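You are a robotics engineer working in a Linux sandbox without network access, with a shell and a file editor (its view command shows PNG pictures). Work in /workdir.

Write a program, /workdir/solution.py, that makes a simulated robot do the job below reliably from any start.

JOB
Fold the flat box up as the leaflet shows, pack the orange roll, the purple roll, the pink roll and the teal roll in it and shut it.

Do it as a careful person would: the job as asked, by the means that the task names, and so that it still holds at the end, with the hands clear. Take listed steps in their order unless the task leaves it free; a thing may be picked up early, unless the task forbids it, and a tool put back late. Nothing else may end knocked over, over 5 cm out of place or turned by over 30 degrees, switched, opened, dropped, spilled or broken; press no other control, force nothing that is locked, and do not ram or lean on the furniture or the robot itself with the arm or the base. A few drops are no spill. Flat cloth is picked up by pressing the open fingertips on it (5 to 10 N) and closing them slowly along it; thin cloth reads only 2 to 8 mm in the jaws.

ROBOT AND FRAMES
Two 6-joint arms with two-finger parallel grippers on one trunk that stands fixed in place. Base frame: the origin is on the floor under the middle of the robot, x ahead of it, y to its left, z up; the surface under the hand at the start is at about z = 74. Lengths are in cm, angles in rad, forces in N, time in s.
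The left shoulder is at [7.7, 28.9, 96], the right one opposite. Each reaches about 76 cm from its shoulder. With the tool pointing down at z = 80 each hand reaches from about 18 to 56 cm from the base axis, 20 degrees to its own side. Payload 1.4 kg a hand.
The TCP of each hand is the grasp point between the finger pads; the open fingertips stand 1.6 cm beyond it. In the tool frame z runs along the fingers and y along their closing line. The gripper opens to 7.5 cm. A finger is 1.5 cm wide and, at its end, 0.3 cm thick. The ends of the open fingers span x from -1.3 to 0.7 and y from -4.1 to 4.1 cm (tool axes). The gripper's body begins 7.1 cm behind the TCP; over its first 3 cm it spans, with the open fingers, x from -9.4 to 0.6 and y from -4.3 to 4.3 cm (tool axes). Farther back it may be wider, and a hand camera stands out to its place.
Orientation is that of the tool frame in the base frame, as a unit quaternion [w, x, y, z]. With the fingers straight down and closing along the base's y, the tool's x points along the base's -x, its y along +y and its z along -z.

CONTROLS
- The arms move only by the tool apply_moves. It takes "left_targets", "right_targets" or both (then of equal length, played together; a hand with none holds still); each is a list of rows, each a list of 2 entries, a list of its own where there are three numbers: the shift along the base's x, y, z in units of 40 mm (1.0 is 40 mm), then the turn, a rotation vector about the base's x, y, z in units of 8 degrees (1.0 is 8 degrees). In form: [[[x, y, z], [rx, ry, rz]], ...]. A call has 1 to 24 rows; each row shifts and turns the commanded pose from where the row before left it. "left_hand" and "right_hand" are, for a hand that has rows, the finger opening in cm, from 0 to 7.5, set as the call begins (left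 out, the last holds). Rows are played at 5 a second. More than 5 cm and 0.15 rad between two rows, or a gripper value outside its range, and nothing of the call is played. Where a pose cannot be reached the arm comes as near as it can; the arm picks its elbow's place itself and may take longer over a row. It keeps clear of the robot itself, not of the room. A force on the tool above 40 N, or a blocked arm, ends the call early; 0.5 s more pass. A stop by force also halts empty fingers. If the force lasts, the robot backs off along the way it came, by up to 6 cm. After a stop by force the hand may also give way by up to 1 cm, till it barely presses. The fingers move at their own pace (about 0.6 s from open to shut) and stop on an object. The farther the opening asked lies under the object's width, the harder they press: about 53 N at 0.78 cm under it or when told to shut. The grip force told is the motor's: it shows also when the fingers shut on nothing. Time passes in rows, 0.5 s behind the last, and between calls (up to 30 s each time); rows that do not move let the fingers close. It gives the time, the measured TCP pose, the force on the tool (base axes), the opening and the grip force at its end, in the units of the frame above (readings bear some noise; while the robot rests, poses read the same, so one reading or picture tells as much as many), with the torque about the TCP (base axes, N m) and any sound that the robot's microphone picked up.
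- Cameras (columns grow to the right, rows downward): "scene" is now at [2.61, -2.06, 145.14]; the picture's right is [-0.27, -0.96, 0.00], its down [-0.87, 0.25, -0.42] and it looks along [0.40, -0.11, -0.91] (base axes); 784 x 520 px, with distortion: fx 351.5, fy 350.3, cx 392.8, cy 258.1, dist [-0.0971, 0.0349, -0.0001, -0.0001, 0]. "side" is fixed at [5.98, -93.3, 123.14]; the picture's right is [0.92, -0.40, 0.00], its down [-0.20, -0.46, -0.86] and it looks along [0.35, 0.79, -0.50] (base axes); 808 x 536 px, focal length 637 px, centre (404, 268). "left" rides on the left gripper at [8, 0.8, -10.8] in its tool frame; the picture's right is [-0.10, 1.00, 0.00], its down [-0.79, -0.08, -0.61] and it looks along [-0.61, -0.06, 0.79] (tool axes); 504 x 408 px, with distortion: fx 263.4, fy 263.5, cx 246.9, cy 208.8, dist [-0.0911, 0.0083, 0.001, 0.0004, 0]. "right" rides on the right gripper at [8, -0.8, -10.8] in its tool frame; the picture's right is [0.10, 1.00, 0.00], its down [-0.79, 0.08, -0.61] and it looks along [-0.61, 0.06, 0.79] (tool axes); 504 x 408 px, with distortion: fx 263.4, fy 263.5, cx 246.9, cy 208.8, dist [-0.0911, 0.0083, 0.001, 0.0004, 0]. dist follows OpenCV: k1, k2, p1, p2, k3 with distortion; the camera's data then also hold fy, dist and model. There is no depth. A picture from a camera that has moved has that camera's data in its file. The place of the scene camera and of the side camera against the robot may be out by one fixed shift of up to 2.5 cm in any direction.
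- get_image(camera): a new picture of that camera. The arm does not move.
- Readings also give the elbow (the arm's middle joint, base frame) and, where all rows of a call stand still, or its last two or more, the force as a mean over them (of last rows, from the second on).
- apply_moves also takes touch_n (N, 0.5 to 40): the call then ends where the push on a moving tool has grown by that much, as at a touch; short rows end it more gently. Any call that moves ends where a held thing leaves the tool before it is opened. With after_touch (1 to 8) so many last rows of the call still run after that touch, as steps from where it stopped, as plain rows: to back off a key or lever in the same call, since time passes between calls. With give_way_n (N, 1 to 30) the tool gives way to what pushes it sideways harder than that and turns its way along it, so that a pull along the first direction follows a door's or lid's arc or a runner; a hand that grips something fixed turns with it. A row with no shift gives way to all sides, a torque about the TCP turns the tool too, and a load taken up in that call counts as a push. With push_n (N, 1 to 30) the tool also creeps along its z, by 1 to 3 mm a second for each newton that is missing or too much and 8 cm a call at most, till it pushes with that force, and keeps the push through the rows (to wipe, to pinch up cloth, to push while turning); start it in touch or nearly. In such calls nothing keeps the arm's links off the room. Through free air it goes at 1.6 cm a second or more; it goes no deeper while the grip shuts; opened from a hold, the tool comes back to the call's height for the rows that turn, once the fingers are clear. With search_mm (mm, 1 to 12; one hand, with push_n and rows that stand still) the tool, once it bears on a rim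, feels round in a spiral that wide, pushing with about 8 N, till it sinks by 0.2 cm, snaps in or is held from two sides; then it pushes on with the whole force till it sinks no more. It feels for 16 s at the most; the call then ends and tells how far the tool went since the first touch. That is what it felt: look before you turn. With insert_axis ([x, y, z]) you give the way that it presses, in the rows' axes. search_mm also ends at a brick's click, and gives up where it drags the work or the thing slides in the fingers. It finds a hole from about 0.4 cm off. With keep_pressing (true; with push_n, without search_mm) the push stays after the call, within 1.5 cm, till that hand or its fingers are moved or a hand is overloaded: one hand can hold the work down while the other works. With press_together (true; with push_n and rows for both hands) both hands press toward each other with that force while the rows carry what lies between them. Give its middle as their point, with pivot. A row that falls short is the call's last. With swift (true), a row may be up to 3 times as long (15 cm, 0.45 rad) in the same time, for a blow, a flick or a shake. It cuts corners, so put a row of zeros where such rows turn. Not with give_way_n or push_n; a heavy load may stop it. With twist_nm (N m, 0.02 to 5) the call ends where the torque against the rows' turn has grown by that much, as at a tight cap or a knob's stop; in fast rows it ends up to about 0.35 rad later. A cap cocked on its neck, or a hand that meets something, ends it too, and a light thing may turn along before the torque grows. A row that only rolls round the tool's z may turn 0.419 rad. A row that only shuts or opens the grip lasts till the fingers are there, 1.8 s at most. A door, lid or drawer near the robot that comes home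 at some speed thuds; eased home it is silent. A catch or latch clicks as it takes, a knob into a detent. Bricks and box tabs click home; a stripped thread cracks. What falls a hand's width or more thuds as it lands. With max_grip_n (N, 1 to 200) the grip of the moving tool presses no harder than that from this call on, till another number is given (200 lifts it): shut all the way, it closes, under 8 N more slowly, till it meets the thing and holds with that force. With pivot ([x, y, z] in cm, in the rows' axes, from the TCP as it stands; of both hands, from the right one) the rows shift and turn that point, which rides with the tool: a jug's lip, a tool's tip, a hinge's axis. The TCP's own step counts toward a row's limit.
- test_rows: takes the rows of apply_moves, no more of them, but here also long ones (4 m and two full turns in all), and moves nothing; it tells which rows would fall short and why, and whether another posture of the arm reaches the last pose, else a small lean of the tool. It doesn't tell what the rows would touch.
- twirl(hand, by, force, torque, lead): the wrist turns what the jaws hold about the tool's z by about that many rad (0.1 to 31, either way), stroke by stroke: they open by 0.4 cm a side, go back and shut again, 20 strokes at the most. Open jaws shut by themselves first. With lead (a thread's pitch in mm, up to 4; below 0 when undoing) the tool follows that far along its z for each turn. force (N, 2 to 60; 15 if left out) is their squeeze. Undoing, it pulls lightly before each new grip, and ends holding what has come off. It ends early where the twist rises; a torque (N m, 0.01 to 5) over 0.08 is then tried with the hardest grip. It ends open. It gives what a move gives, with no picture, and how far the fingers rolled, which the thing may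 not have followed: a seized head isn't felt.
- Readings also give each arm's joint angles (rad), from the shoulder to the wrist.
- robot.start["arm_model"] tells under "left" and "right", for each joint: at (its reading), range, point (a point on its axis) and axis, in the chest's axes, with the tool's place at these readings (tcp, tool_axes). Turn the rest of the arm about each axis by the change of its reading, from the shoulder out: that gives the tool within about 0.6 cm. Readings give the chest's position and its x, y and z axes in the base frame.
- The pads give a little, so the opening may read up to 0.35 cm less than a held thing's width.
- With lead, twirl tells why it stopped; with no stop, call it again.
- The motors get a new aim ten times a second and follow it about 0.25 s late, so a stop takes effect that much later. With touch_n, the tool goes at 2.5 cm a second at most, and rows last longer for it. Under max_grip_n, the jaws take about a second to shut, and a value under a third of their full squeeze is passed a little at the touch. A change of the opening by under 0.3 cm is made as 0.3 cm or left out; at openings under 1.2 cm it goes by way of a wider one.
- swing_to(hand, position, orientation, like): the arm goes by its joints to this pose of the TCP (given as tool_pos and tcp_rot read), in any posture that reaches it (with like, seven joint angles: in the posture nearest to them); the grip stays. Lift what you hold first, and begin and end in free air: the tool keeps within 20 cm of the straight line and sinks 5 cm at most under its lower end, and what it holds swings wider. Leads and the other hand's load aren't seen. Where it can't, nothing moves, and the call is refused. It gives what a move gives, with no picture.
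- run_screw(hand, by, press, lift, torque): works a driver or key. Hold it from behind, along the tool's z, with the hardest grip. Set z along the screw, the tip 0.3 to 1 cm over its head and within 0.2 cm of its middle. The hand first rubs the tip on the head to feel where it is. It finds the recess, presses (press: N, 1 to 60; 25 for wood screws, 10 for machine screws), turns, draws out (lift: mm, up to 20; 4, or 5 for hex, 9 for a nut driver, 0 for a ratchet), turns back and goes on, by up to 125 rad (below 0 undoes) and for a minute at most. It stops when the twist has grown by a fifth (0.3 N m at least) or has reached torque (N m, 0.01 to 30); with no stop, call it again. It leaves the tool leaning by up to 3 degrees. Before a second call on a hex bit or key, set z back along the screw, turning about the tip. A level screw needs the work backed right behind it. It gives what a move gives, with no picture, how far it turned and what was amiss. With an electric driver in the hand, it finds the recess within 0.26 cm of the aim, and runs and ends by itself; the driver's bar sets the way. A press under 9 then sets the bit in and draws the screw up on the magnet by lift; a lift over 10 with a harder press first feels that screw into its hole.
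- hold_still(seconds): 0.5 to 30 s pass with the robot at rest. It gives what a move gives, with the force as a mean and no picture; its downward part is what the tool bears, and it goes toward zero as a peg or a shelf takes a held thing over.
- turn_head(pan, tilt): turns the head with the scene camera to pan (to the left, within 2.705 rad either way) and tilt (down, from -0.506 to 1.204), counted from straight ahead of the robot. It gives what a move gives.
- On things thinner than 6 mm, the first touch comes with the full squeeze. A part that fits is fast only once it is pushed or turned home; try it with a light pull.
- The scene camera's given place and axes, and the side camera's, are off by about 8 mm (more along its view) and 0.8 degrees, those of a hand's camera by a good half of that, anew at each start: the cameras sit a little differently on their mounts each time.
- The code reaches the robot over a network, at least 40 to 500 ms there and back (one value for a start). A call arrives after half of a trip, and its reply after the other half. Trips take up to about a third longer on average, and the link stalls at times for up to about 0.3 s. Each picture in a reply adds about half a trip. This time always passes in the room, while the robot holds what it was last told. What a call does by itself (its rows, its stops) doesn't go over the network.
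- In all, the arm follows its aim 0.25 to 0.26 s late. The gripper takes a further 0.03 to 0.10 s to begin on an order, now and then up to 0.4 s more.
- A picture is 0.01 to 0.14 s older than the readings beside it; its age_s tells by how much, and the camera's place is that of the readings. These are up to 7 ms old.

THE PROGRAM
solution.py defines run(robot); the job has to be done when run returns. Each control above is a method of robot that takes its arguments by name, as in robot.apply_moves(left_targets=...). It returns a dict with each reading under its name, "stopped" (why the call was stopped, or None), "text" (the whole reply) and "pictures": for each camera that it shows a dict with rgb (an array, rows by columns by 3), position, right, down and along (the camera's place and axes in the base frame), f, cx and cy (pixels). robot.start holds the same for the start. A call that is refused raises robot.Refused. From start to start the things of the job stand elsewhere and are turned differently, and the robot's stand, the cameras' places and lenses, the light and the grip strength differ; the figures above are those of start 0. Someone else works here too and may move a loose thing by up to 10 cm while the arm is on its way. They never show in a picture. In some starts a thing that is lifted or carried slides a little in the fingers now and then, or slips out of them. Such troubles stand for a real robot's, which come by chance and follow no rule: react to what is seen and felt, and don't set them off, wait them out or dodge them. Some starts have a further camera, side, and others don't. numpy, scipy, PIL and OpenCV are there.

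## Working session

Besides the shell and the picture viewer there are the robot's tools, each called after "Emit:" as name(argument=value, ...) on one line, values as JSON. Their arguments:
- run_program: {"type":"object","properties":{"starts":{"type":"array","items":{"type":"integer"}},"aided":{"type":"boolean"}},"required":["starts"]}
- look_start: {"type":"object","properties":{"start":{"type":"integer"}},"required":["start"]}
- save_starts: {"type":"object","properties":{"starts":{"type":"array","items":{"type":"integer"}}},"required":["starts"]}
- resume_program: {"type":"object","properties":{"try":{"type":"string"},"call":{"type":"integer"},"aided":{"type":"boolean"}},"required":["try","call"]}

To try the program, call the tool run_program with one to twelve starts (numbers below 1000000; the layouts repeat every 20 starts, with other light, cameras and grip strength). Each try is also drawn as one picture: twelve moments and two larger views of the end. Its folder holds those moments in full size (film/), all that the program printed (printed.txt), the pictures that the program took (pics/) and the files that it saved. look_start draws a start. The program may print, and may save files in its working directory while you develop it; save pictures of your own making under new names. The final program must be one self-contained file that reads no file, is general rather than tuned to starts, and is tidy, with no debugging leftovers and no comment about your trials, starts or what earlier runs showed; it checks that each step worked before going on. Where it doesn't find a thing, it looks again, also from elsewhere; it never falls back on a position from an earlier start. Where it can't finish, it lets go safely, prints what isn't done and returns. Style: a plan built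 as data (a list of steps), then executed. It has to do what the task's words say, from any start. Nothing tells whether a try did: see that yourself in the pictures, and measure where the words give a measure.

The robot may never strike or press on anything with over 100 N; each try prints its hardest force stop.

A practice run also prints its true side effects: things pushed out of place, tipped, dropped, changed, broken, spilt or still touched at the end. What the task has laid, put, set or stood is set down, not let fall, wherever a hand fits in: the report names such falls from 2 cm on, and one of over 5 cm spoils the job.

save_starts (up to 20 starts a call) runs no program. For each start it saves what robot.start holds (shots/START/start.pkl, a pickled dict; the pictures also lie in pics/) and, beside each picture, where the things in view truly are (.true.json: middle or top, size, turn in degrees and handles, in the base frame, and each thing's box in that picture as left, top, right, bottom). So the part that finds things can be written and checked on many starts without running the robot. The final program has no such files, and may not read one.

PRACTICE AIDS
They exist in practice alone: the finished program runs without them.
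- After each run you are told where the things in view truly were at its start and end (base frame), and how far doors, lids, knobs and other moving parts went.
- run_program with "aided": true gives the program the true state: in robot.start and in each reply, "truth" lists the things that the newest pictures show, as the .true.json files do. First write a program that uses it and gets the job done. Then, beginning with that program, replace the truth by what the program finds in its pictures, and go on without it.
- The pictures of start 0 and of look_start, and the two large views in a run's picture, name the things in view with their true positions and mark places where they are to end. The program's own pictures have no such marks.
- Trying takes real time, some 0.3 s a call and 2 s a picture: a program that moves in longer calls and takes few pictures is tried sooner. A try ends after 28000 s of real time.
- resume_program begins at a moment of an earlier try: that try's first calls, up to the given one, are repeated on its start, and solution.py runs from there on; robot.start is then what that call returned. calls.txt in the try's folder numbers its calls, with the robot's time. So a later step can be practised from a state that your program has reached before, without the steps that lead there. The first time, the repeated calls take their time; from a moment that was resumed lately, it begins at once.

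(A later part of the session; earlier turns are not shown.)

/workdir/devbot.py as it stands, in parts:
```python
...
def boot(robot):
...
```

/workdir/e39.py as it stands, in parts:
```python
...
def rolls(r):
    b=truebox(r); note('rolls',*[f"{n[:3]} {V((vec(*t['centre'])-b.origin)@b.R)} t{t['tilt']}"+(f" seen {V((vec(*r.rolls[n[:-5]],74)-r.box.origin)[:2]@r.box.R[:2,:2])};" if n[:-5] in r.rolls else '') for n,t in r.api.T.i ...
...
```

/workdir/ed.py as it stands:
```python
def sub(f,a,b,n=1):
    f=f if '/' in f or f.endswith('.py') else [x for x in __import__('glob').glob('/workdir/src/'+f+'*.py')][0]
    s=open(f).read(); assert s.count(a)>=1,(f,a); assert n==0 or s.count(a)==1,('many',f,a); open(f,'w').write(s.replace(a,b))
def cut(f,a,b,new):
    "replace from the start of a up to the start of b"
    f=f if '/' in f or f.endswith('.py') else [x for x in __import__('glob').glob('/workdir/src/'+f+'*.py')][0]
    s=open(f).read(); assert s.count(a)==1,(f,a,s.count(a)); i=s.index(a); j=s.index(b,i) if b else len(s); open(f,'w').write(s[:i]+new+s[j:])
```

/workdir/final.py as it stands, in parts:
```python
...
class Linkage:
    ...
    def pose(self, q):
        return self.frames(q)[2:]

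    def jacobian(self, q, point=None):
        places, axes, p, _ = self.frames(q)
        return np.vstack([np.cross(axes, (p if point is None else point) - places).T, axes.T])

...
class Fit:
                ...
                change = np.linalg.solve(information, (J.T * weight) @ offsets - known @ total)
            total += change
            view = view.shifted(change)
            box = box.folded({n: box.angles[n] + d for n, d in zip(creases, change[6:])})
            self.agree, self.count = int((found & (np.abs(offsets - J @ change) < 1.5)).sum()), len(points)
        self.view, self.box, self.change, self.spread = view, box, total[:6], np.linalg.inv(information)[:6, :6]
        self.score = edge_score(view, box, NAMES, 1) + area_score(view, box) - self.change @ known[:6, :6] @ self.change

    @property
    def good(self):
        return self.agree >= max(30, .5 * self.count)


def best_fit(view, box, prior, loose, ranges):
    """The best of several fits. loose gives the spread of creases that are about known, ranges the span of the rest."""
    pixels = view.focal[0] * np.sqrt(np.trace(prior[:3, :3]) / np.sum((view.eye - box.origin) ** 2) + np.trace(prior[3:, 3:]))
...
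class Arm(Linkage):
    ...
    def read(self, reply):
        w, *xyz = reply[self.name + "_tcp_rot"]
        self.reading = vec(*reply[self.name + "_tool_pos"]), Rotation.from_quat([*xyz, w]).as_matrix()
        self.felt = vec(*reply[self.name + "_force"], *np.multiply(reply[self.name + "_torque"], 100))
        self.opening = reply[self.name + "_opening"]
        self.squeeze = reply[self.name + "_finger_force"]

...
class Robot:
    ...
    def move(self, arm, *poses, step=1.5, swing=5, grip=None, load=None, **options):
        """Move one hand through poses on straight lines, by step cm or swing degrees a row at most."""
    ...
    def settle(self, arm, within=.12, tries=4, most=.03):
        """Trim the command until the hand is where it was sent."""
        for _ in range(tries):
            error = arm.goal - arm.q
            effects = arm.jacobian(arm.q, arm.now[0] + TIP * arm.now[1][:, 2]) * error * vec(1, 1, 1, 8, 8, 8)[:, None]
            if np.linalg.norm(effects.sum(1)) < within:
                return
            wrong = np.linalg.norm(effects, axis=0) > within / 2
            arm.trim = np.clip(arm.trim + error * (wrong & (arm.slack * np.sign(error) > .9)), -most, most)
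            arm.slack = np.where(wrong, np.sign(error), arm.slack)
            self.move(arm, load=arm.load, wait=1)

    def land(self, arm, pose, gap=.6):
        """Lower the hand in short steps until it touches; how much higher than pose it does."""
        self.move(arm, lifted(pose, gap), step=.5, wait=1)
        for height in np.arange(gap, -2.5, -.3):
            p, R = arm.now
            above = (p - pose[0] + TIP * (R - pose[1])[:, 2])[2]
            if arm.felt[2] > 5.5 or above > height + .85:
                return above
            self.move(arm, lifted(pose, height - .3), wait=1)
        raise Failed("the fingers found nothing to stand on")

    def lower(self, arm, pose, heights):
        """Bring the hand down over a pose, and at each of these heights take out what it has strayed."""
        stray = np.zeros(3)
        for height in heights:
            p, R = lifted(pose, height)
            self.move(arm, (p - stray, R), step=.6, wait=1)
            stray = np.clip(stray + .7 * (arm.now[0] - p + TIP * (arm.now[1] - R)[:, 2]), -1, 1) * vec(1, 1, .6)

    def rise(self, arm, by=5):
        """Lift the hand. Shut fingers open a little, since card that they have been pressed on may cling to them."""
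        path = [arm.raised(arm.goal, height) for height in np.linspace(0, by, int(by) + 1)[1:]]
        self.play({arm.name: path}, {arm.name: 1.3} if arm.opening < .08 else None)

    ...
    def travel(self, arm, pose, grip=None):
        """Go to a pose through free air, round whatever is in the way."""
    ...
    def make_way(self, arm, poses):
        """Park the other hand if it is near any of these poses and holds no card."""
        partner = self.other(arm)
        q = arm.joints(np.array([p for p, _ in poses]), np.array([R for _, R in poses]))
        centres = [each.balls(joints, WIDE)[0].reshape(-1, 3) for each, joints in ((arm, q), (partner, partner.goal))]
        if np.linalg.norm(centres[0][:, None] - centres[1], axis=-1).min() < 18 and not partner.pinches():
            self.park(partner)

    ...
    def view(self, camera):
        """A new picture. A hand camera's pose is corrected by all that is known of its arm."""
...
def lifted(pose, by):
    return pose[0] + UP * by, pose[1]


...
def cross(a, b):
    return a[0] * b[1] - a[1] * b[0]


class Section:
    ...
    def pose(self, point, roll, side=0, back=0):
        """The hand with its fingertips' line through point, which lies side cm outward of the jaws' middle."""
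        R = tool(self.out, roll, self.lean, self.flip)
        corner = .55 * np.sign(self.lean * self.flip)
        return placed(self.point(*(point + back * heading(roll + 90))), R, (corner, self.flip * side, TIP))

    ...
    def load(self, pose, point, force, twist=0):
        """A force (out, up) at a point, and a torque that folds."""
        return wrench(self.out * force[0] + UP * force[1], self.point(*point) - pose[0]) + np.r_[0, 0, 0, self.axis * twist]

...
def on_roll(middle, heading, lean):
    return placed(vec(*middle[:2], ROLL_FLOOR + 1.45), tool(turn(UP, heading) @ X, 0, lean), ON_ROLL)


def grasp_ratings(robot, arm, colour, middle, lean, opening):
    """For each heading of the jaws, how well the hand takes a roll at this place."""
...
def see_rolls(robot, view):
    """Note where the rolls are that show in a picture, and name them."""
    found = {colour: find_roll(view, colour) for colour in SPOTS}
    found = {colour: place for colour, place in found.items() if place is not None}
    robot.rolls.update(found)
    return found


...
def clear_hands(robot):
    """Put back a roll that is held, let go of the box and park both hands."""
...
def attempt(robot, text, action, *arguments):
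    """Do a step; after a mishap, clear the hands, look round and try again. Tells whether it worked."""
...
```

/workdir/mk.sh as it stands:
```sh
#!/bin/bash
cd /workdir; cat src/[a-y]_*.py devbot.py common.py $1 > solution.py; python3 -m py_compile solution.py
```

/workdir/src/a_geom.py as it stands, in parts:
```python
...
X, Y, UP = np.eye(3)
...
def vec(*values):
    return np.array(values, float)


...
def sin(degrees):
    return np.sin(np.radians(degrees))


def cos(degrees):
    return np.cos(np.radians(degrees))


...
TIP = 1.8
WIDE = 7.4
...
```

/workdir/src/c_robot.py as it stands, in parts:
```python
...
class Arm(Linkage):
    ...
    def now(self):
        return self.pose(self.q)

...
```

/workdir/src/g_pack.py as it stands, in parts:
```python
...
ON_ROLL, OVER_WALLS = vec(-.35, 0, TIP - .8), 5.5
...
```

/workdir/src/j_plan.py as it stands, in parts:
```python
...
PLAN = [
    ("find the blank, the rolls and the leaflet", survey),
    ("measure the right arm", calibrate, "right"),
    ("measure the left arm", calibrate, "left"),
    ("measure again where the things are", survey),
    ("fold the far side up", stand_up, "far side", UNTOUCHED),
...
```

```bash
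cd /workdir && cat > lw.py <<'E'
import re,sys,numpy as np
for s in sys.argv[1:]:
    log=open(f'runs/{s}/log.txt').read().split('\n'); seq=[]; k=0
    for l in log:
        if l.startswith('# pack'): w=l.split(); k=0
        if ' lower:' in l: seq.append(np.array(re.findall(r' e([-0-9.,]+)',l)[0].split(','),float))
        elif seq and not l.startswith('#'):
            if 'w' in dir() and len(seq)==6 and k<2:
                a=np.radians(float(w[5+k])); u=np.array([np.cos(a),np.sin(a),0]); v=np.array([-u[1],u[0],0]); st=np.zeros(3); o=[]
                for e in seq: off=e-st; o.append(off); st=np.clip(st+.7*off,-1,1)*[1,1,.6]
                f=lambda x:' '.join(f'{10*t:3.0f}' for t in x); o=np.array(o); e=np.array(seq)
                if k==int(__import__('os').environ.get('K',0)): print(s[-2:],w[2][:2],w[3][0],f'{w[4]:>3} {w[5+k]:>3}','| y',f(o@u),'| x',f(o@v),'| z',f(o[:,2]),'| ey',f(e@u))
                k+=1
            seq=[]
E
python3 lw.py 114_start{61,62,63,68,72,74,75,76,77}
```

```text
61 or r -21  90 | y  -3  -1   3   2  -0  -2 | x   5   2  -5  -3  -0   2 | z   0   0   3  -3  -1   1 | ey  -3  -3   0   1   0  -2
61 pu r   0  45 | y   2  -4  -2   2   1  -0 | x  -2   0   1   0   1  -0 | z  -1  -4   4  -1   1  -0 | ey   2  -3  -4  -1   0  -1
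61 pi l -28   0 | y   2  -0  -0  -0  -1  -1 | x   0   0   0   0  -1   2 | z  -1  -1   0   0   0  -1 | ey   2   1   1   1   0  -1
61 te r -21  75 | y  -4  -3  -0   3   2   3 | x   2   2  -1  -2  -2  -3 | z   1  -1  -2  -4  -1   3 | ey  -4  -5  -5  -1   0   3
62 or l -28   0 | y   1   1  -1   1   0   0 | x  -1  -0   1   0   0  -1 | z   2   1   1   1  -0   1 | ey   1   2   1   2   2   2
62 pu r  -7 135 | y   6  -0  -0  -1   0   0 | x  -1   2   1  -2  -1  -0 | z -10  -7  -5  -3  -5  -1 | ey   6   4   4   3   4   4
62 pi l -28   0 | y   2   1   1   0   0  -1 | x   2   1   0   0   0  -1 | z   2   0   0   1   1   1 | ey   2   2   3   3   3   2
62 te r -21  75 | y   5  -1  -0   2  -1   1 | x   5   1   0  -1   1  -0 | z  -9 -12  -6  -3  -6  -1 | ey   5   3   3   5   4   5
63 or l -35 120 | y   0  -2  -0  -1   0   0 | x   2  -1   0  -1   1  -1 | z   1   2   0   0   0   0 | ey   0  -2  -2  -2  -2  -1
63 pu r -35 120 | y   3  -1  -1  -0  -0  -0 | x   2  -1  -1  -0   1   0 | z   2   0   1   1   1   1 | ey   3   1   1   1   0   0
63 pi l -28   0 | y   1  -3  -4  -0   5   1 | x   3  -0  -1  -0   1   0 | z  -1  -1  -2   1   2   0 | ey   1  -2  -5  -4   1   1
63 te l -28   0 | y  -3   0   3   1  -1   1 | x  -1   1   0   1  -1  -0 | z  -1   0   1   1  -0   2 | ey  -3  -2   1   1   0   1
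68 or r   0  45 | y  -1   0  -1  -0  -1  -0 | x   1  -0  -0  -0   1  -1 | z  -1   2   0   0   0   0 | ey  -1   0  -1  -1  -2  -2
68 pu r   0  75 | y   0   0  -1   1  -1  -0 | x   0   0  -0  -1   0   0 | z   1   2   0   1   1  -0 | ey   0   0  -1   0  -1  -1
68 pi l -28   0 | y  -4  -2  -1   2   2  -1 | x   4   2  -1  -0  -0  -1 | z  -3  -4  -2  -2   0  -2 | ey  -4  -5  -5  -3  -2  -3
68 te r -21  30 | y   0  -4  -0   1   2  -0 | x   1  -1  -1   2   1  -1 | z  -3  -4   3   1   1  -0 | ey   0  -4  -3  -2  -0  -1
72 or r   7 255 | y  -5  -4   1   5  -1  -2 | x  -4  -1   0  -1   0   1 | z   2   1  -2   3  11  -1 | ey  -5  -7  -5  -1  -3  -5
72 pu r  -7  45 | y   4  -1  -0  -1  -0  -1 | x   5   1   0   1   0   1 | z   2   3   3   3   1   3 | ey   4   1   1   1   1  -0
74 or r   0  45 | y   6   0  -3   2  -4  -3 | x   1  -1  -1  -0  -0  -1 | z  -3  -4  -2   3  -3   1 | ey   6   4   1   4  -1  -3
74 pu r  -7  45 | y  -1   4   3   0  -1   0 | x  -4  -1  -1  -1   1   1 | z   1  -0   2   0  -1   1 | ey  -1   4   6   5   4   4
74 pi l -28   0 | y   1  -2  -2   1  -2  -1 | x   1  -2   0   0   1  -1 | z   0   0   0   1   1  -1 | ey   1  -1  -2  -1  -3  -3
74 te r -21  45 | y   5   4  -1  -4   7  -3 | x   2  -0  -1  -1   0  -1 | z  -2  -0  -2   1   7   0 | ey   5   7   5   1   9   4
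75 or r   0  45 | y   6  -0  -4  -5  -2   2 | x   3   0  -1  -2  -1  -0 | z  -1   0   0   2  -1   3 | ey   6   4  -0  -4  -5  -2
75 pu r  -7  45 | y  -4  -1   3   3   0   1 | x  -1  -1   1   1  -0   1 | z   1   1   2   2   1   2 | ey  -4  -4  -1   1   1   1
75 pi r  14  30 | y  -4  -3   0   5   5   3 | x   0  -0  -1   2   2  -0 | z  -1  -1  -1   1   0  -2 | ey  -4  -6  -5  -0   4   5
75 te r  -7  30 | y  -3  -1   3   2   0  -1 | x  -1  -0   0   1   0   1 | z  -2   1   2   1   1   1 | ey  -3  -3   1   1   1   0
76 or r   0  45 | y   1  -1  -4   1  -3  -1 | x   0  -0  -1   0  -1   0 | z  -2  -3   3   3  -1   2 | ey   1   0  -4  -1  -4  -5
76 pu r   0  45 | y  -1  -1   0  -1  -1  -0 | x   1   1  -0   1  -1  -0 | z   0   1   1   1  -2   1 | ey  -1  -1  -1  -1  -2  -2
76 pi l -28   0 | y  -4  -2   3  -2  -2   1 | x   2   1  -1   1   0   0 | z  -6  -1   0  -6  -3  -2 | ey  -4  -5  -1  -4  -5  -4
76 te r -21  45 | y   1  -3  -5  -1   2   2 | x   1  -0  -1   0   1   0 | z  -1   2  -1   1  -1   1 | ey   1  -2  -6  -6  -4  -2
77 or l -28   0 | y  -5  -1   2   1   0   0 | x   3   1  -1  -0  -0  -0 | z  -2  -1  -1  -2  -2  -0 | ey  -5  -4  -2  -2  -2  -2
77 pu r  -7  30 | y   2  -0  -2  -3  -0   1 | x   2   1  -2  -0  -1   0 | z  -3  -3   1  -0   2  -0 | ey   2   1  -1  -3  -2  -1
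77 pi l -28   0 | y  -1  -0  -3  -1   3  -1 | x   3   3   1   0  -2   0 | z  -3  -2  -4  -1   2  -2 | ey  -1  -1  -4  -4  -1  -3
77 te r -21  90 | y   3   1  -3  -3   0   2 | x  -4   1   3   5   0  -3 | z   5  -3  -3   0   1   0 | ey   3   3  -0  -2  -1   1
```

```bash
cd /workdir && cp -r src old/src_ctx25 && cat common.py && cat > e50.py <<'E'
def strayed(arm, pose):
    p,R=arm.now; return (p-pose[0]+TIP*(R-pose[1])[:,2])
def run(robot):
    r=boot(robot)
    for k in range(4): attempt(r,*PLAN[k])
    cases=[('teal','right',-21,45),('orange','right',0,45),('pink','right',14,30),('orange','right',7,255),('purple','right',-7,45),('teal','right',-21,75),('purple','right',-7,135),('pink','left',-28,0),('orange','left',-28,0),('teal','left',-28,0)]
    for colour,h,lean,hd in cases:
        arm=r.arms[h]
        try:
            if grasp_ratings(r,arm,colour,r.rolls[colour],lean,WIDE)[hd//15]<0: continue
            r.make_way(arm,[lifted(on_roll(r.rolls[colour],hd,lean),3)])
            r.travel(arm,lifted(on_roll(r.rolls[colour],hd,lean),OVER_WALLS),WIDE)
            see_rolls(r,r.view(h)); pose=on_roll(r.rolls[colour],hd,lean); u=pose[1][:,1]; v=np.cross(UP,u)
            f=lambda o:f'{10*o@u:.0f},{10*o@v:.0f},{10*o[2]:.0f}'
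            out=[]; stray=np.zeros(3); before=np.array(r.api.T[colour+' roll']['centre'])
            for i in range(4):
                r.move(arm,*(lifted((pose[0]-stray,pose[1]),2.6+by) for by in (2,0)),step=.6,wait=1)
                off=strayed(arm,lifted(pose,2.6)); out.append(f(off))
                if abs(off@u)<.2 and np.linalg.norm(off)<.45: break
                stray=np.clip(stray+.8*off,-1,1)*vec(1,1,.6)
            out.append('|')
            for z in (1.8,1,0):
                r.move(arm,lifted((pose[0]-stray,pose[1]),z),step=.5,wait=1); out.append(f(strayed(arm,lifted(pose,z))))
            r.rise(arm,OVER_WALLS); r.view(h)
            print(colour[:2],h[0],lean,hd,*out,'moved %.1f'%np.linalg.norm(np.array(r.api.T[colour+' roll']['centre'])-before))
        except Failed as e: print(colour,e)
    clear_hands(r)
E
./mk.sh e50.py
```

```text
def run(robot):
    import time
    r=boot(robot)
    for k in range(getattr(r,'step',0),len(PLAN)):
        r.step=k; save(r); t=time.time(); c=time.process_time()
        note('==',k,PLAN[k][0],'call',r.api.n)
        if k==globals().get('UNTIL'): return
        try: ok=attempt(r,*PLAN[k])
        except Exception: note(traceback.format_exc()); print(traceback.format_exc()[-600:]); return
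        check(r,f'done {time.time()-t:.0f}s cpu {time.process_time()-c:.0f}')
        if not ok: print('Not done from step',k,PLAN[k][0]); break
    else: print('all done')
    try: clear_hands(r)
    except Failed as e: print(e)
```

Emit:
run_program(starts=[74,72,61,75], aided=true)

```text
start 74: the program ran to its end; ended at 258 s after 127 calls; force stops 0; side effects: none; picture: runs/115_start74/film.png
truly, at the start (base frame, cm): flat box middle [35.2, -19.3, 74.1], turned 147.0 degrees; orange roll middle [31.4, 14.2, 75.5], turned -146.0 degrees; flat box inside top [35.1, -19.4, 74.3], turned 147.0 degrees; purple roll middle [30.5, 5.6, 75.5], turned -111.0 degrees; pink roll middle [40.0, 13.2, 75.5], turned -76.0 degrees; teal roll middle [39.0, 4.7, 75.5], turned -41.0 degrees; flat box right side middle [26.7, -13.8, 74.1], turned to 0.0 degrees (shut 90.0, open 0.0); flat box right back ear middle [21.0, -22.7, 74.1], turned to 0.0 degrees (shut 90.0, open 0.0); flat box right front ear middle [32.5, -4.8, 74.1], turned to 0.0 degrees (shut 90.0, open 0.0); flat box back wall middle [29.5, -28.2, 74.1], turned to -0.0 degrees (shut 90.0, open 0.0); flat box front wall middle [40.9, -10.3, 74.1], turned to -0.0 degrees (shut 90.0, open 0.0); flat box wall top middle [42.2, -8.4, 74.1], turned to 0.0 degrees (shut 90.0, open 0.0); label roll tray middle [35.2, 9.4, 74.6], turned -96.0 degrees; flat box inner wall middle [43.4, -6.5, 74.1], turned to 0.0 degrees (shut 90.0, open 0.0); flat box left side middle [43.7, -24.7, 74.1], turned to 0.0 degrees (shut 90.0, open 0.0); flat box left back ear middle [38.0, -33.6, 74.1], turned to 0.0 degrees (shut 90.0, open 0.0)
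truly, at the end (base frame, cm): flat box middle [35.2, -19.3, 74.1], turned 147.0 degrees; orange roll middle [31.6, 14.2, 75.5], turned -147.0 degrees; flat box inside top [35.1, -19.4, 74.3], turned 147.0 degrees; purple roll middle [30.5, 5.7, 75.5], turned -112.0 degrees; pink roll middle [40.1, 13.1, 75.5], turned -77.0 degrees; teal roll middle [39.0, 4.5, 75.5], turned -42.0 degrees; flat box lid flap middle [18.8, -44.9, 74.1], turned to 0.0 degrees (shut 90.0, open 0.0); flat box left lid wing middle [31.6, -41.9, 74.1], turned to 0.0 degrees (shut 90.0, open 0.0); flat box lid middle [24.0, -36.7, 74.1], turned to 0.0 degrees (shut 90.0, open 0.0); flat box right lid wing middle [16.1, -32.0, 74.1], turned to 0.0 degrees (shut 90.0, open 0.0); door lever middle [3.9, 57.2, 102.1], turned to -0.0 degrees (shut 0.0, open 40.0); flat box left back ear middle [38.0, -33.6, 74.1], turned to 0.0 degrees (shut 90.0, open 0.0); flat box back wall middle [29.5, -28.2, 74.1], turned to -0.0 degrees (shut 90.0, open 0.0); label roll tray middle [35.3, 9.4, 74.6], turned -97.0 degrees; flat box right back ear middle [21.0, -22.7, 74.1], turned to 0.0 degrees (shut 90.0, open 0.0)
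truly, parts that move: flat box right side turns from 90 (shut) to 0 (open) degrees: 0 at the start, 0 to 0 on the way, 0 at the end; flat box right back ear turns from 90 (shut) to 0 (open) degrees: 0 at the start, 0 to 0 on the way, 0 at the end; flat box right front ear turns from 90 (shut) to 0 (open) degrees: 0 at the start, 0 to 0 on the way, 0 at the end; flat box back wall turns from 90 (shut) to 0 (open) degrees: -0 at the start, -0 to -0 on the way, -0 at the end; flat box front wall turns from 90 (shut) to 0 (open) degrees: -0 at the start, -0 to -0 on the way, -0 at the end; flat box wall top turns from 90 (shut) to 0 (open) degrees: 0 at the start, 0 to 0 on the way, 0 at the end; flat box inner wall turns from 90 (shut) to 0 (open) degrees: 0 at the start, 0 to 0 on the way, 0 at the end; flat box left side turns from 90 (shut) to 0 (open) degrees: 0 at the start, 0 to 0 on the way, 0 at the end
te r -21 45 1,2,1 | 1,3,2 2,3,1 1,3,1 moved 0.0
or r 0 45 0,2,0 | 1,3,1 1,3,0 1,3,2 moved 0.0
pi r 14 30 1,-2,2 | 3,-1,1 -0,-1,1 -0,-1,1 moved 0.0
or r 7 255 -2,1,1 0,-1,1 | 0,-1,1 1,-2,0 -1,-0,9 moved 0.2
pu r -7 45 3,3,1 1,-1,0 | -0,-1,-0 -0,-1,-0 -2,-0,-0 moved 0.0
te r -21 75 3,3,1 2,1,-1 | 3,0,-1 1,-0,-1 3,-1,1 moved 0.3
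pu r -7 135 2,-3,0 | 2,-2,1 2,-2,0 2,-1,1 moved 0.0
pi l -28 0 -0,1,2 | 1,0,1 1,0,2 0,0,1 moved 0.0
or l -28 0 -1,-0,1 | 1,-1,1 0,-0,1 -1,1,1 moved 0.0
te l -28 0 2,0,2 | 1,1,1 0,1,1 0,1,1 moved 0.0

start 72: the program ran to its end; ended at 251 s after 108 calls; force stops 0; side effects: none; picture: runs/115_start72/film.png
truly, at the start (base frame, cm): flat box middle [36.2, -30.8, 74.1], turned -175.0 degrees; orange roll middle [36.2, 13.1, 75.5], turned -144.0 degrees; flat box inside top [36.2, -30.9, 74.3], turned -175.0 degrees; purple roll middle [35.6, 4.5, 75.5], turned -109.0 degrees; pink roll middle [44.8, 12.5, 75.5], turned -74.0 degrees; teal roll middle [44.1, 3.9, 75.5], turned -39.0 degrees; flat box front wall middle [35.4, -20.2, 74.1], turned to -0.0 degrees (shut 90.0, open 0.0); flat box wall top middle [35.2, -17.9, 74.1], turned to 0.0 degrees (shut 90.0, open 0.0); flat box inner wall middle [35.0, -15.7, 74.1], turned to 0.0 degrees (shut 90.0, open 0.0); flat box right front ear middle [25.3, -20.9, 74.1], turned to 0.0 degrees (shut 90.0, open 0.0); label roll tray middle [40.2, 8.5, 74.6], turned -94.0 degrees; flat box right side middle [26.1, -31.6, 74.1], turned to 0.0 degrees (shut 90.0, open 0.0); flat box left front ear middle [45.4, -19.2, 74.1], turned to 0.0 degrees (shut 90.0, open 0.0); flat box left side middle [46.3, -30.0, 74.1], turned to 0.0 degrees (shut 90.0, open 0.0); flat box back wall middle [37.1, -41.4, 74.1], turned to -0.0 degrees (shut 90.0, open 0.0); flat box right back ear middle [27.0, -42.1, 74.1], turned to 0.0 degrees (shut 90.0, open 0.0)
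truly, at the end (base frame, cm): flat box middle [36.2, -30.8, 74.1], turned -175.0 degrees; orange roll middle [36.2, 13.1, 75.5], turned -144.0 degrees; flat box inside top [36.2, -30.9, 74.3], turned -175.0 degrees; purple roll middle [35.6, 4.5, 75.5], turned -109.0 degrees; pink roll middle [44.8, 12.5, 75.5], turned -74.0 degrees; teal roll middle [44.1, 3.9, 75.5], turned -39.0 degrees; flat box right lid wing middle [28.8, -52.4, 74.1], turned to 0.0 degrees (shut 90.0, open 0.0); flat box right back ear middle [27.0, -42.1, 74.1], turned to 0.0 degrees (shut 90.0, open 0.0); flat box lid middle [37.9, -51.4, 74.1], turned to 0.0 degrees (shut 90.0, open 0.0); flat box lid flap middle [38.7, -61.1, 74.1], turned to 0.0 degrees (shut 90.0, open 0.0); door lever middle [8.9, 57.2, 102.1], turned to -0.0 degrees (shut 0.0, open 40.0); flat box back wall middle [37.1, -41.4, 74.1], turned to -0.0 degrees (shut 90.0, open 0.0); flat box right side middle [26.1, -31.6, 74.1], turned to 0.0 degrees (shut 90.0, open 0.0); flat box left lid wing middle [47.1, -51.0, 74.1], turned to 0.0 degrees (shut 90.0, open 0.0); label roll tray middle [40.2, 8.5, 74.6], turned -94.0 degrees; flat box left back ear middle [47.1, -40.5, 74.1], turned to 0.0 degrees (shut 90.0, open 0.0)
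truly, parts that move: flat box front wall turns from 90 (shut) to 0 (open) degrees: -0 at the start, -0 to -0 on the way, -0 at the end; flat box wall top turns from 90 (shut) to 0 (open) degrees: 0 at the start, 0 to 0 on the way, 0 at the end; flat box inner wall turns from 90 (shut) to 0 (open) degrees: 0 at the start, 0 to 0 on the way, 0 at the end; flat box right front ear turns from 90 (shut) to 0 (open) degrees: 0 at the start, 0 to 0 on the way, 0 at the end; flat box right side turns from 90 (shut) to 0 (open) degrees: 0 at the start, 0 to 0 on the way, 0 at the end; flat box left front ear turns from 90 (shut) to 0 (open) degrees: 0 at the start, 0 to 0 on the way, 0 at the end; flat box left side turns from 90 (shut) to 0 (open) degrees: 0 at the start, 0 to 0 on the way, 0 at the end; flat box back wall turns from 90 (shut) to 0 (open) degrees: -0 at the start, -0 to -0 on the way, -0 at the end
te r -21 45 -1,1,-1 | -1,1,-0 -0,1,0 -1,1,2 moved 0.0
or r 0 45 -2,2,-1 2,1,1 | 1,2,1 0,1,0 1,1,1 moved 0.0
or r 7 255 2,2,-1 1,-0,0 | 1,-1,-1 1,-1,-1 -0,-1,2 moved 0.0
pu r -7 45 -1,1,-0 | -1,1,-0 -1,1,-0 -1,1,1 moved 0.0
te r -21 75 0,1,0 | -1,2,-0 -0,2,-1 1,1,1 moved 0.0
pu r -7 135 -2,1,-0 | -1,-0,1 -1,0,1 -0,1,0 moved 0.0
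pi l -28 0 2,1,2 | 3,1,2 3,0,2 2,1,2 moved 0.0
or l -28 0 2,0,2 | 4,-0,2 2,0,2 2,-0,2 moved 0.0

start 61: the program ran to its end; ended at 200 s after 88 calls; force stops 0; side effects: none; picture: runs/115_start61/film.png
truly, at the start (base frame, cm): flat box middle [42.7, -26.0, 74.1], turned 174.0 degrees; orange roll middle [40.7, 11.8, 75.5], turned -140.0 degrees; flat box inside top [42.6, -26.1, 74.3], turned 174.0 degrees; purple roll middle [40.7, 3.2, 75.5], turned -105.0 degrees; pink roll middle [49.3, 11.8, 75.5], turned -70.0 degrees; teal roll middle [49.3, 3.2, 75.5], turned -35.0 degrees; flat box right side middle [32.6, -24.9, 74.1], turned to 0.0 degrees (shut 90.0, open 0.0); door lever middle [13.9, 57.2, 102.1], turned to -0.0 degrees (shut 0.0, open 40.0); flat box right front ear middle [33.8, -14.2, 74.1], turned to 0.0 degrees (shut 90.0, open 0.0); flat box front wall middle [43.8, -15.4, 74.1], turned to -0.0 degrees (shut 90.0, open 0.0); flat box wall top middle [44.1, -13.1, 74.1], turned to 0.0 degrees (shut 90.0, open 0.0); flat box inner wall middle [44.3, -10.9, 74.1], turned to 0.0 degrees (shut 90.0, open 0.0); flat box right back ear middle [31.5, -35.3, 74.1], turned to 0.0 degrees (shut 90.0, open 0.0); flat box back wall middle [41.5, -36.5, 74.1], turned to -0.0 degrees (shut 90.0, open 0.0); flat box left side middle [52.7, -27.1, 74.1], turned to 0.0 degrees (shut 90.0, open 0.0); flat box left front ear middle [53.9, -16.4, 74.1], turned to 0.0 degrees (shut 90.0, open 0.0)
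truly, at the end (base frame, cm): flat box middle [42.7, -26.0, 74.1], turned 174.0 degrees; orange roll middle [40.7, 11.8, 75.5], turned -140.0 degrees; flat box inside top [42.6, -26.1, 74.3], turned 174.0 degrees; purple roll middle [40.7, 3.2, 75.5], turned -105.0 degrees; pink roll middle [49.3, 11.8, 75.5], turned -70.0 degrees; teal roll middle [49.3, 3.2, 75.5], turned -35.0 degrees; door lever middle [13.9, 57.2, 102.1], turned to -0.0 degrees (shut 0.0, open 40.0); flat box right lid wing middle [31.2, -45.8, 74.1], turned to 0.0 degrees (shut 90.0, open 0.0); flat box lid flap middle [39.3, -56.2, 74.1], turned to 0.0 degrees (shut 90.0, open 0.0); flat box lid middle [40.4, -46.6, 74.1], turned to 0.0 degrees (shut 90.0, open 0.0); flat box right back ear middle [31.5, -35.3, 74.1], turned to 0.0 degrees (shut 90.0, open 0.0); flat box back wall middle [41.5, -36.5, 74.1], turned to -0.0 degrees (shut 90.0, open 0.0); flat box left lid wing middle [49.5, -47.8, 74.1], turned to 0.0 degrees (shut 90.0, open 0.0); flat box right side middle [32.6, -24.9, 74.1], turned to 0.0 degrees (shut 90.0, open 0.0); label roll tray middle [45.0, 7.5, 74.6], turned -90.0 degrees; flat box left back ear middle [51.5, -37.6, 74.1], turned to 0.0 degrees (shut 90.0, open 0.0)
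truly, parts that move: flat box right side turns from 90 (shut) to 0 (open) degrees: 0 at the start, 0 to 0 on the way, 0 at the end; door lever turns from 0 (shut) to 40 (open) degrees: -0 at the start, -0 to -0 on the way, -0 at the end; flat box right front ear turns from 90 (shut) to 0 (open) degrees: 0 at the start, 0 to 0 on the way, 0 at the end; flat box front wall turns from 90 (shut) to 0 (open) degrees: -0 at the start, -0 to -0 on the way, -0 at the end; flat box wall top turns from 90 (shut) to 0 (open) degrees: 0 at the start, 0 to 0 on the way, 0 at the end; flat box inner wall turns from 90 (shut) to 0 (open) degrees: 0 at the start, 0 to 0 on the way, 0 at the end; flat box right back ear turns from 90 (shut) to 0 (open) degrees: 0 at the start, 0 to 0 on the way, 0 at the end; flat box back wall turns from 90 (shut) to 0 (open) degrees: -0 at the start, -0 to -0 on the way, -0 at the end
or r 7 255 1,-2,-0 | -1,-1,2 -1,-2,1 -0,-1,0 moved 0.0
pu r -7 45 -0,2,1 | -0,2,1 0,1,1 1,1,1 moved 0.0
pu r -7 135 -1,-0,2 | -0,-0,2 -0,-1,2 -0,-0,2 moved 0.0
pi l -28 0 1,1,1 | 1,0,-0 1,0,1 -1,0,0 moved 0.0
or l -28 0 0,0,1 | 1,-0,1 1,-1,1 -0,-0,1 moved 0.0
te l -28 0 -1,-0,1 | -2,-0,-0 -1,-1,0 -1,-1,-1 moved 0.0

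start 75: the program ran to its end; ended at 246 s after 125 calls; force stops 0; side effects: none; picture: runs/115_start75/film.png
truly, at the start (base frame, cm): flat box middle [34.8, -27.0, 74.1], turned 144.0 degrees; orange roll middle [31.0, 12.5, 75.5], turned -141.0 degrees; flat box inside top [34.6, -27.2, 74.3], turned 144.0 degrees; purple roll middle [30.9, 3.9, 75.5], turned -106.0 degrees; pink roll middle [39.6, 12.4, 75.5], turned -71.0 degrees; teal roll middle [39.5, 3.8, 75.5], turned -36.0 degrees; flat box right side middle [26.6, -21.0, 74.1], turned to 0.0 degrees (shut 90.0, open 0.0); flat box front wall middle [41.0, -18.4, 74.1], turned to -0.0 degrees (shut 90.0, open 0.0); flat box right front ear middle [33.0, -12.4, 74.1], turned to 0.0 degrees (shut 90.0, open 0.0); flat box wall top middle [42.4, -16.6, 74.1], turned to 0.0 degrees (shut 90.0, open 0.0); flat box inner wall middle [43.7, -14.8, 74.1], turned to 0.0 degrees (shut 90.0, open 0.0); flat box left side middle [42.9, -33.0, 74.1], turned to 0.0 degrees (shut 90.0, open 0.0); flat box back wall middle [28.5, -35.6, 74.1], turned to -0.0 degrees (shut 90.0, open 0.0); flat box left front ear middle [49.2, -24.3, 74.1], turned to 0.0 degrees (shut 90.0, open 0.0); flat box right back ear middle [20.4, -29.6, 74.1], turned to 0.0 degrees (shut 90.0, open 0.0); label roll tray middle [35.3, 8.2, 74.6], turned -91.0 degrees
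truly, at the end (base frame, cm): flat box middle [34.8, -27.0, 74.1], turned 144.0 degrees; orange roll middle [31.0, 12.5, 75.5], turned -141.0 degrees; flat box inside top [34.6, -27.2, 74.3], turned 144.0 degrees; purple roll middle [30.9, 3.9, 75.5], turned -106.0 degrees; pink roll middle [39.6, 12.4, 75.5], turned -71.0 degrees; teal roll middle [39.5, 3.8, 75.5], turned -36.0 degrees; flat box left lid wing middle [29.8, -49.4, 74.1], turned to 0.0 degrees (shut 90.0, open 0.0); flat box lid flap middle [16.8, -51.5, 74.1], turned to 0.0 degrees (shut 90.0, open 0.0); flat box lid middle [22.5, -43.7, 74.1], turned to 0.0 degrees (shut 90.0, open 0.0); flat box right lid wing middle [14.9, -38.5, 74.1], turned to 0.0 degrees (shut 90.0, open 0.0); flat box left back ear middle [36.7, -41.5, 74.1], turned to 0.0 degrees (shut 90.0, open 0.0); flat box back wall middle [28.5, -35.6, 74.1], turned to -0.0 degrees (shut 90.0, open 0.0); door lever middle [3.9, 57.2, 102.1], turned to -0.0 degrees (shut 0.0, open 40.0); flat box right back ear middle [20.4, -29.6, 74.1], turned to 0.0 degrees (shut 90.0, open 0.0); flat box left side middle [42.9, -33.0, 74.1], turned to 0.0 degrees (shut 90.0, open 0.0); label roll tray middle [35.3, 8.1, 74.6], turned -91.0 degrees
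truly, parts that move: flat box right side turns from 90 (shut) to 0 (open) degrees: 0 at the start, 0 to 0 on the way, 0 at the end; flat box front wall turns from 90 (shut) to 0 (open) degrees: -0 at the start, -0 to -0 on the way, -0 at the end; flat box right front ear turns from 90 (shut) to 0 (open) degrees: 0 at the start, 0 to 0 on the way, 0 at the end; flat box wall top turns from 90 (shut) to 0 (open) degrees: 0 at the start, 0 to 0 on the way, 0 at the end; flat box inner wall turns from 90 (shut) to 0 (open) degrees: 0 at the start, 0 to 0 on the way, 0 at the end; flat box left side turns from 90 (shut) to 0 (open) degrees: 0 at the start, 0 to 0 on the way, 0 at the end; flat box back wall turns from 90 (shut) to 0 (open) degrees: -0 at the start, -0 to -0 on the way, -0 at the end; flat box left front ear turns from 90 (shut) to 0 (open) degrees: 0 at the start, 0 to 0 on the way, 0 at the end
te r -21 45 2,0,1 | 1,0,1 3,0,2 2,0,1 moved 0.0
or r 0 45 0,1,1 | 1,1,2 2,1,2 1,1,1 moved 0.0
pi r 14 30 2,-2,2 | 2,-2,1 2,-2,0 2,-2,1 moved 0.0
or r 7 255 1,0,1 | -1,-0,2 -2,-1,2 -1,-1,2 moved 0.0
pu r -7 45 1,-0,1 | 2,-0,2 1,-0,2 1,-0,2 moved 0.0
te r -21 75 0,-0,3 | -0,-0,2 -1,-0,3 -1,-0,2 moved 0.0
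pu r -7 135 -1,-1,3 | -1,-0,2 -1,-0,3 -1,0,2 moved 0.0
pi l -28 0 2,1,1 | 1,1,2 2,1,2 2,1,1 moved 0.0
or l -28 0 0,-1,2 | 0,-0,1 1,-1,1 0,-1,1 moved 0.0
te l -28 0 4,1,1 -1,1,0 | -1,1,-0 -1,1,0 -1,1,1 moved 0.0
```

```bash
cd /workdir && python3 - <<'E'
from ed import *
cut('c_robot','    def lower(self','    def rise(self','''    def lower(self, arm, pose, top, free):
        """Bring the hand down to a pose. Friction turns a sideways correction into a swerve, so the hand makes none
        below the height free: it comes down that far from the height top until it is on its mark."""
        aim = pose[0]
        for _ in range(4):
            self.move(arm, *(lifted((aim, pose[1]), height) for height in (top, free)), step=.6, wait=1)
            stray = arm.tip - (pose[0] + free * UP + TIP * pose[1][:, 2])
            if abs(stray @ pose[1][:, 1]) < .22 and np.linalg.norm(stray) < .5:
                break
            aim = pose[0] + np.clip(aim - pose[0] - .8 * stray, -1, 1) * vec(1, 1, .6)
        self.move(arm, (aim, pose[1]), step=.5, wait=1)

''')
sub('c_robot','''    @property
    def goal(self):''','''    @property
    def tip(self):
        p, R = self.now
        return p + TIP * R[:, 2]

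    @property
    def goal(self):''')
sub('c_robot','arm.jacobian(arm.q, arm.now[0] + TIP * arm.now[1][:, 2])','arm.jacobian(arm.q, arm.tip)')
sub('c_robot','''            p, R = arm.now
            above = (p - pose[0] + TIP * (R - pose[1])[:, 2])[2]
''','''            above = (arm.tip - pose[0] - TIP * pose[1][:, 2])[2]
''')
E
grep -n "lower(" src/*.py; cat ed.py; grep -n "now\[0\] + TIP\|TIP \* R\[:, 2\]" src/*.py
```

```text
src/c_robot.py:253:    def lower(self, arm, pose, top, free):
src/g_pack.py:65:    robot.lower(arm, pose, (OVER_WALLS - .3, 4.4, 3.6, 2.8, 1.6, -.4))
src/g_pack.py:82:    robot.lower(arm, grasp, (4.4, 3.5, 2.7, 1.9, 1, 0))
def sub(f,a,b,n=1):
    f=f if '/' in f or f.endswith('.py') else [x for x in __import__('glob').glob('/workdir/src/'+f+'*.py')][0]
    s=open(f).read(); assert s.count(a)>=1,(f,a); assert n==0 or s.count(a)==1,('many',f,a); open(f,'w').write(s.replace(a,b))
def cut(f,a,b,new):
    "replace from the start of a up to the start of b"
    f=f if '/' in f or f.endswith('.py') else [x for x in __import__('glob').glob('/workdir/src/'+f+'*.py')][0]
    s=open(f).read(); assert s.count(a)==1,(f,a,s.count(a)); i=s.index(a); j=s.index(b,i) if b else len(s); open(f,'w').write(s[:i]+new+s[j:])
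src/c_robot.py:87:        return p + TIP * R[:, 2]
src/g_front.py:259:            robot.move(arm, pose, load=wrench(-UP * force, TIP * R[:, 2]), wait=1)
src/i_slide.py:59:    note("slide", robot.box.place.round(1), place, {n: ((p + TIP * R[:, 2] - robot.box.origin) @ robot.box.R).round(0) for n, (p, R) in holds.items()})
```

```bash
cd /workdir && cat > t44.py <<'E'
import pickle,glob,re,sys
for d in sorted(glob.glob('runs/11[1-4]_*')):
    try: notes=open(d+'/notes.txt').read().split('\n')
    except: continue
    out=[]
    for l in notes:
        if l.startswith('=='): step=l
        m=re.match(r'(\d+) measured',l)
        if m and 'side' in step:
            try: v,place,a,t,fresh=pickle.load(open(f'{d}/look_{int(m[1]):04d}.pkl','rb'))
            except: continue
            s='far' if 'far' in step else 'near'
            out.append(s[0]+' '.join(f"{t[n]:.0f}{'' if n in fresh else '*'}/{a[n]:.0f}" for n in (s+' side',s+' front ear',s+' back ear')))
    if out: print(d[5:8],d[-2:],' | '.join(out))
E
python3 t44.py
```

```text
112 22 f72/69 -1/-0 -1/-1 | f79/76 -0/2 -0/-0 | f82/80 1/1 1/-27 | n70/67 -1/0 -1/-10 | n82/76 -2/-24 -3/-4 | n84/81 -4/-4 -5/-24
112 23 f79/77 -6/-6 -6/-9 | f84/82 -6/-6 -6/-19 | f85/83 -7/-7 -7/-25 | n69/67 -0/0 0/0 | n81/77 -3/4 -3/-4 | n86/83 -9/-24 -9/-9
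112 24 f73/70 -1/0 -1/-12 | f82/79 -2/-1 -2/4 | f85/82 -5/-5 -5/-13 | n69/66 0/0 0/0 | n82/79 -5/-24 -5/-6 | n85/82 -7/-7 -8/-24
112 27 f76/72 -1/-0 -1/-0 | f82/79 -2/-2 -3/-3 | f86/82 -7/-7 -7/-7 | n69/67 0/0 0/0 | n82/79 -3/-3 -3/-24 | n85/83 -6/-7 -6/-7
112 28 f76/74 -1/-0 -1/-14 | f82/80 -0/1 -1/0 | f85/82 -4/-3 -4/-28 | n67/64 -0/1 1/2 | n82/79 -4/4 -5/-5 | n85/81 -6/-18 -6/-7
112 30 f74/72 -1/-0 -1/0 | f83/80 -5/-4 -5/0 | f86/82 -7/-7 -7/-15 | n68/67 0/0 0/-0 | n82/77 -4/-24 -4/-5 | n86/83 -7/-7 -8/-24
112 31 f74/72 -1/-0 -1/-24 | f82/80 -1/0 -1/2 | f84/81 -1/-1 -2/4 | n73/70 -1/-1 -1/4 | n84/80 -4/-6 -5/-5 | n86/83 -7/-7 -7/-24
112 32 f74/73 -1/0 -1/4 | f84/82 -5/-4 -6/0 | f87/85 -9/-8 -9/-20 | n69/67 0/0 0/-0 | n83/78 -5/-24 -5/-7 | n86/83 -8/4 -9/-9
112 33 f74/72 -1/0 -1/-2 | f85/83 -8/-7 -8/2 | n73/70 -1/-1 -1/4 | n82/79 -3/4 -3/-5 | n86/99 -6/4 -7/-6
112 34 f78/75 -4/-3 -4/-4 | f84/81 -6/-6 -6/-7 | f86/83 -8/-8 -8/-9 | n76/73 -1/-0 -1/-24 | n83/80 -4/-2 -4/-24 | n86/83 -7/-5 -7/-24
112 35 f77/74 -1/-0 -1/-1 | f82/79 1/1 0/-24 | f84/81 -2/-1 -2/0 | n67/63 -0/1 -0/-0 | n80/77 -2/-1 -2/-3 | n85/81 -5/-5 -6/-7
112 39 f72/69 -1/1 -1/-24 | f81/79 -2/-0 -2/-6 | f84/81 -3/-2 -4/-24 | n71/69 -1/-1 -1/-1 | n82/76 -3/-24 -3/-4 | n85/80 -7/-18 -7/-8 | n87/81 -10/-4 -10/-10
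113 40 f66/62 -0/1 0/-24 | f81/78 -2/-1 -2/4 | f84/81 -4/-3 -5/-4 | n68/67 -0/0 0/1 | n82/80 -4/-4 -4/-24 | n85/105 -6/2 -6/-4
113 41 f77/75 -6/-4 -6/-16 | f82/80 -5/-4 -5/4 | f84/82 -6/-5 -6/-19 | n65/63 -0/1 1/1 | n80/77 -0/4 -1/-0 | n84/81 -4/-4 -4/-4
113 43 f78/76 -6/-6 -6/-1 | f82/80 -4/-4 -5/4 | f86/83 -7/-7 -7/4 | n67/65 -0/0 0/1 | n81/78 -3/-3 -4/-24 | n85/82 -6/-7 -6/-6
113 45 f76/74 -3/-2 -3/-3 | f82/80 -2/-1 -2/2 | f86/84 -6/-7 -6/-8 | n73/69 -1/-1 -1/-6 | n83/79 -4/0 -5/-6 | n86/81 -8/-7 -8/-9
113 46 f75/74 -1/1 -1/-10 | f84/82 -4/-3 -4/-12 | f87/85 -8/-7 -8/-2 | n72/69 -1/-1 -1/-1 | n84/83 -6/-8 -7/-8
113 48 f74/72 -1/0 -1/-26 | f79/77 -0/1 -0/-4 | f83/80 0/2 1/4 | n65/63 1/1 0/-1 | n81/78 -3/2 -3/-3 | n85/91 -5/-4 -5/-6
113 49 f78/76 -6/-5 -6/-3 | f84/81 -5/-4 -5/4 | f86/83 -8/-7 -8/-4 | n68/65 0/1 0/0 | n85/83 -9/-9 -9/-11
113 52 f73/71 -1/1 -1/-2 | f82/80 -4/-3 -5/-8 | f86/83 -8/-8 -8/-9 | n70/68 -1/-1 -1/-1 | n82/81 -4/-5 -5/-5 | n85/82 -6/-6 -6/-24
113 55 f78/75 -3/-3 -4/-3 | f85/82 -6/-6 -7/-7 | f87/83 -8/-8 -8/-9 | n76/74 -1/-1 -1/-2 | n82/80 -3/-2 -3/-24 | n86/83 -6/-5 -6/-7
113 56 f74/72 -1/0 -1/2 | f83/80 -4/-2 -4/-8 | f86/83 -6/-5 -7/-9 | n72/70 -1/-1 -1/-2 | n84/81 -5/-5 -6/-24 | n86/81 -8/-24 -9/-8
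113 57 f77/76 -2/-1 -3/4 | f83/81 -3/-2 -3/-2 | f86/84 -6/-6 -6/-4 | n71/68 -1/-0 -1/-2 | n83/81 -5/-4 -5/-24 | n85/81 -6/-24 -6/-6
113 58 f79/77 -6/-7 -6/-7 | f86/83 -8/-8 -8/-8 | n73/70 -1/-1 -1/-1 | n83/80 -6/-5 -6/-24 | n87/83 -9/-9 -9/-10
114 60 f72/69 -1/0 -1/-2 | f82/80 -4/-3 -4/-14 | f84/82 -5/-4 -5/-20 | n71/69 -1/-1 -1/2 | n83/80 -5/-4 -5/-24 | n86/104 -7/-24 -8/-7
114 61 f78/75 -1/-1 -1/1 | f84/82 -5/-5 -5/-20 | f86/84 -7/-7 -7/2 | n66/63 0/1 0/1 | n83/79 -5/-4 -5/-23 | n85/82 -6/-6 -7/-24
114 62 f75/72 -1/2 -1/-0 | f83/80 -4/-4 -4/-4 | f86/83 -6/-6 -6/-6 | n68/66 -0/0 0/-0 | n82/78 -4/-24 -4/-5 | n85/83 -7/-7 -7/-22
114 63 f78/76 -7/-8 -7/-13 | f84/81 -6/-6 -6/-11 | f86/83 -8/-8 -8/-12 | n64/62 -1/-0 1/1 | n81/78 -4/-8 -4/-5 | n85/83 -7/-7 -8/-24
114 65 f76/72 -2/-1 -2/-2 | f83/81 -5/-5 -6/-14 | f85/81 -6/-6 -6/-7 | n73/71 -1/-1 -1/-1 | n83/80 -5/-7 -5/-5 | n86/83 -8/-7 -8/-22
114 68 f74/71 -1/-0 -1/2 | f84/82 -4/-3 -5/-30 | f86/84 -7/-7 -7/-4 | n64/61 0/2 0/1 | n83/81 -6/-6 -6/-6 | n87/84 -10/-10 -10/-10
114 70 f74/73 -1/0 -1/-4 | f81/79 -1/1 -1/0 | f83/81 -1/-0 -2/2
114 72 f75/72 -1/0 -1/4 | f84/81 -5/-4 -5/4 | f87/84 -8/-8 -9/4 | n72/69 -1/-1 -1/-1 | n84/79 -6/-10 -6/-7 | n88/85 -12/-11 -12/-24
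114 74 f78/75 -6/-6 -7/-7 | f85/81 -7/-7 -8/-8 | f87/84 -12/-11 -12/-12 | n75/72 -1/-0 -1/-24 | n82/80 -4/-24 -5/-6 | n85/83 -6/-6 -7/-7
114 75 f78/75 -6/-6 -6/-7 | f84/80 -5/-5 -5/-6 | f85/82 -6/-6 -6/-7 | n74/72 -1/-1 -1/0 | n81/78 -1/-1 -2/-24 | n84/80 -4/-24 -4/-5 | n86/84 -6/-6 -6/-7
114 76 f74/72 -1/0 -1/3 | f82/80 -3/-1 -3/-21 | f84/81 -3/-2 -4/3 | n71/68 -1/-1 -1/-1 | n81/78 -1/-1 -1/-24 | n82/90 -2/-2 -3/-1
114 77 f78/76 -2/-2 -2/-16 | f85/82 -6/-5 -6/-11 | f88/85 -10/-10 -10/-11 | n65/63 -0/1 1/2 | n83/82 -5/-6 -5/-5 | n86/83 -8/-7 -8/-24
```

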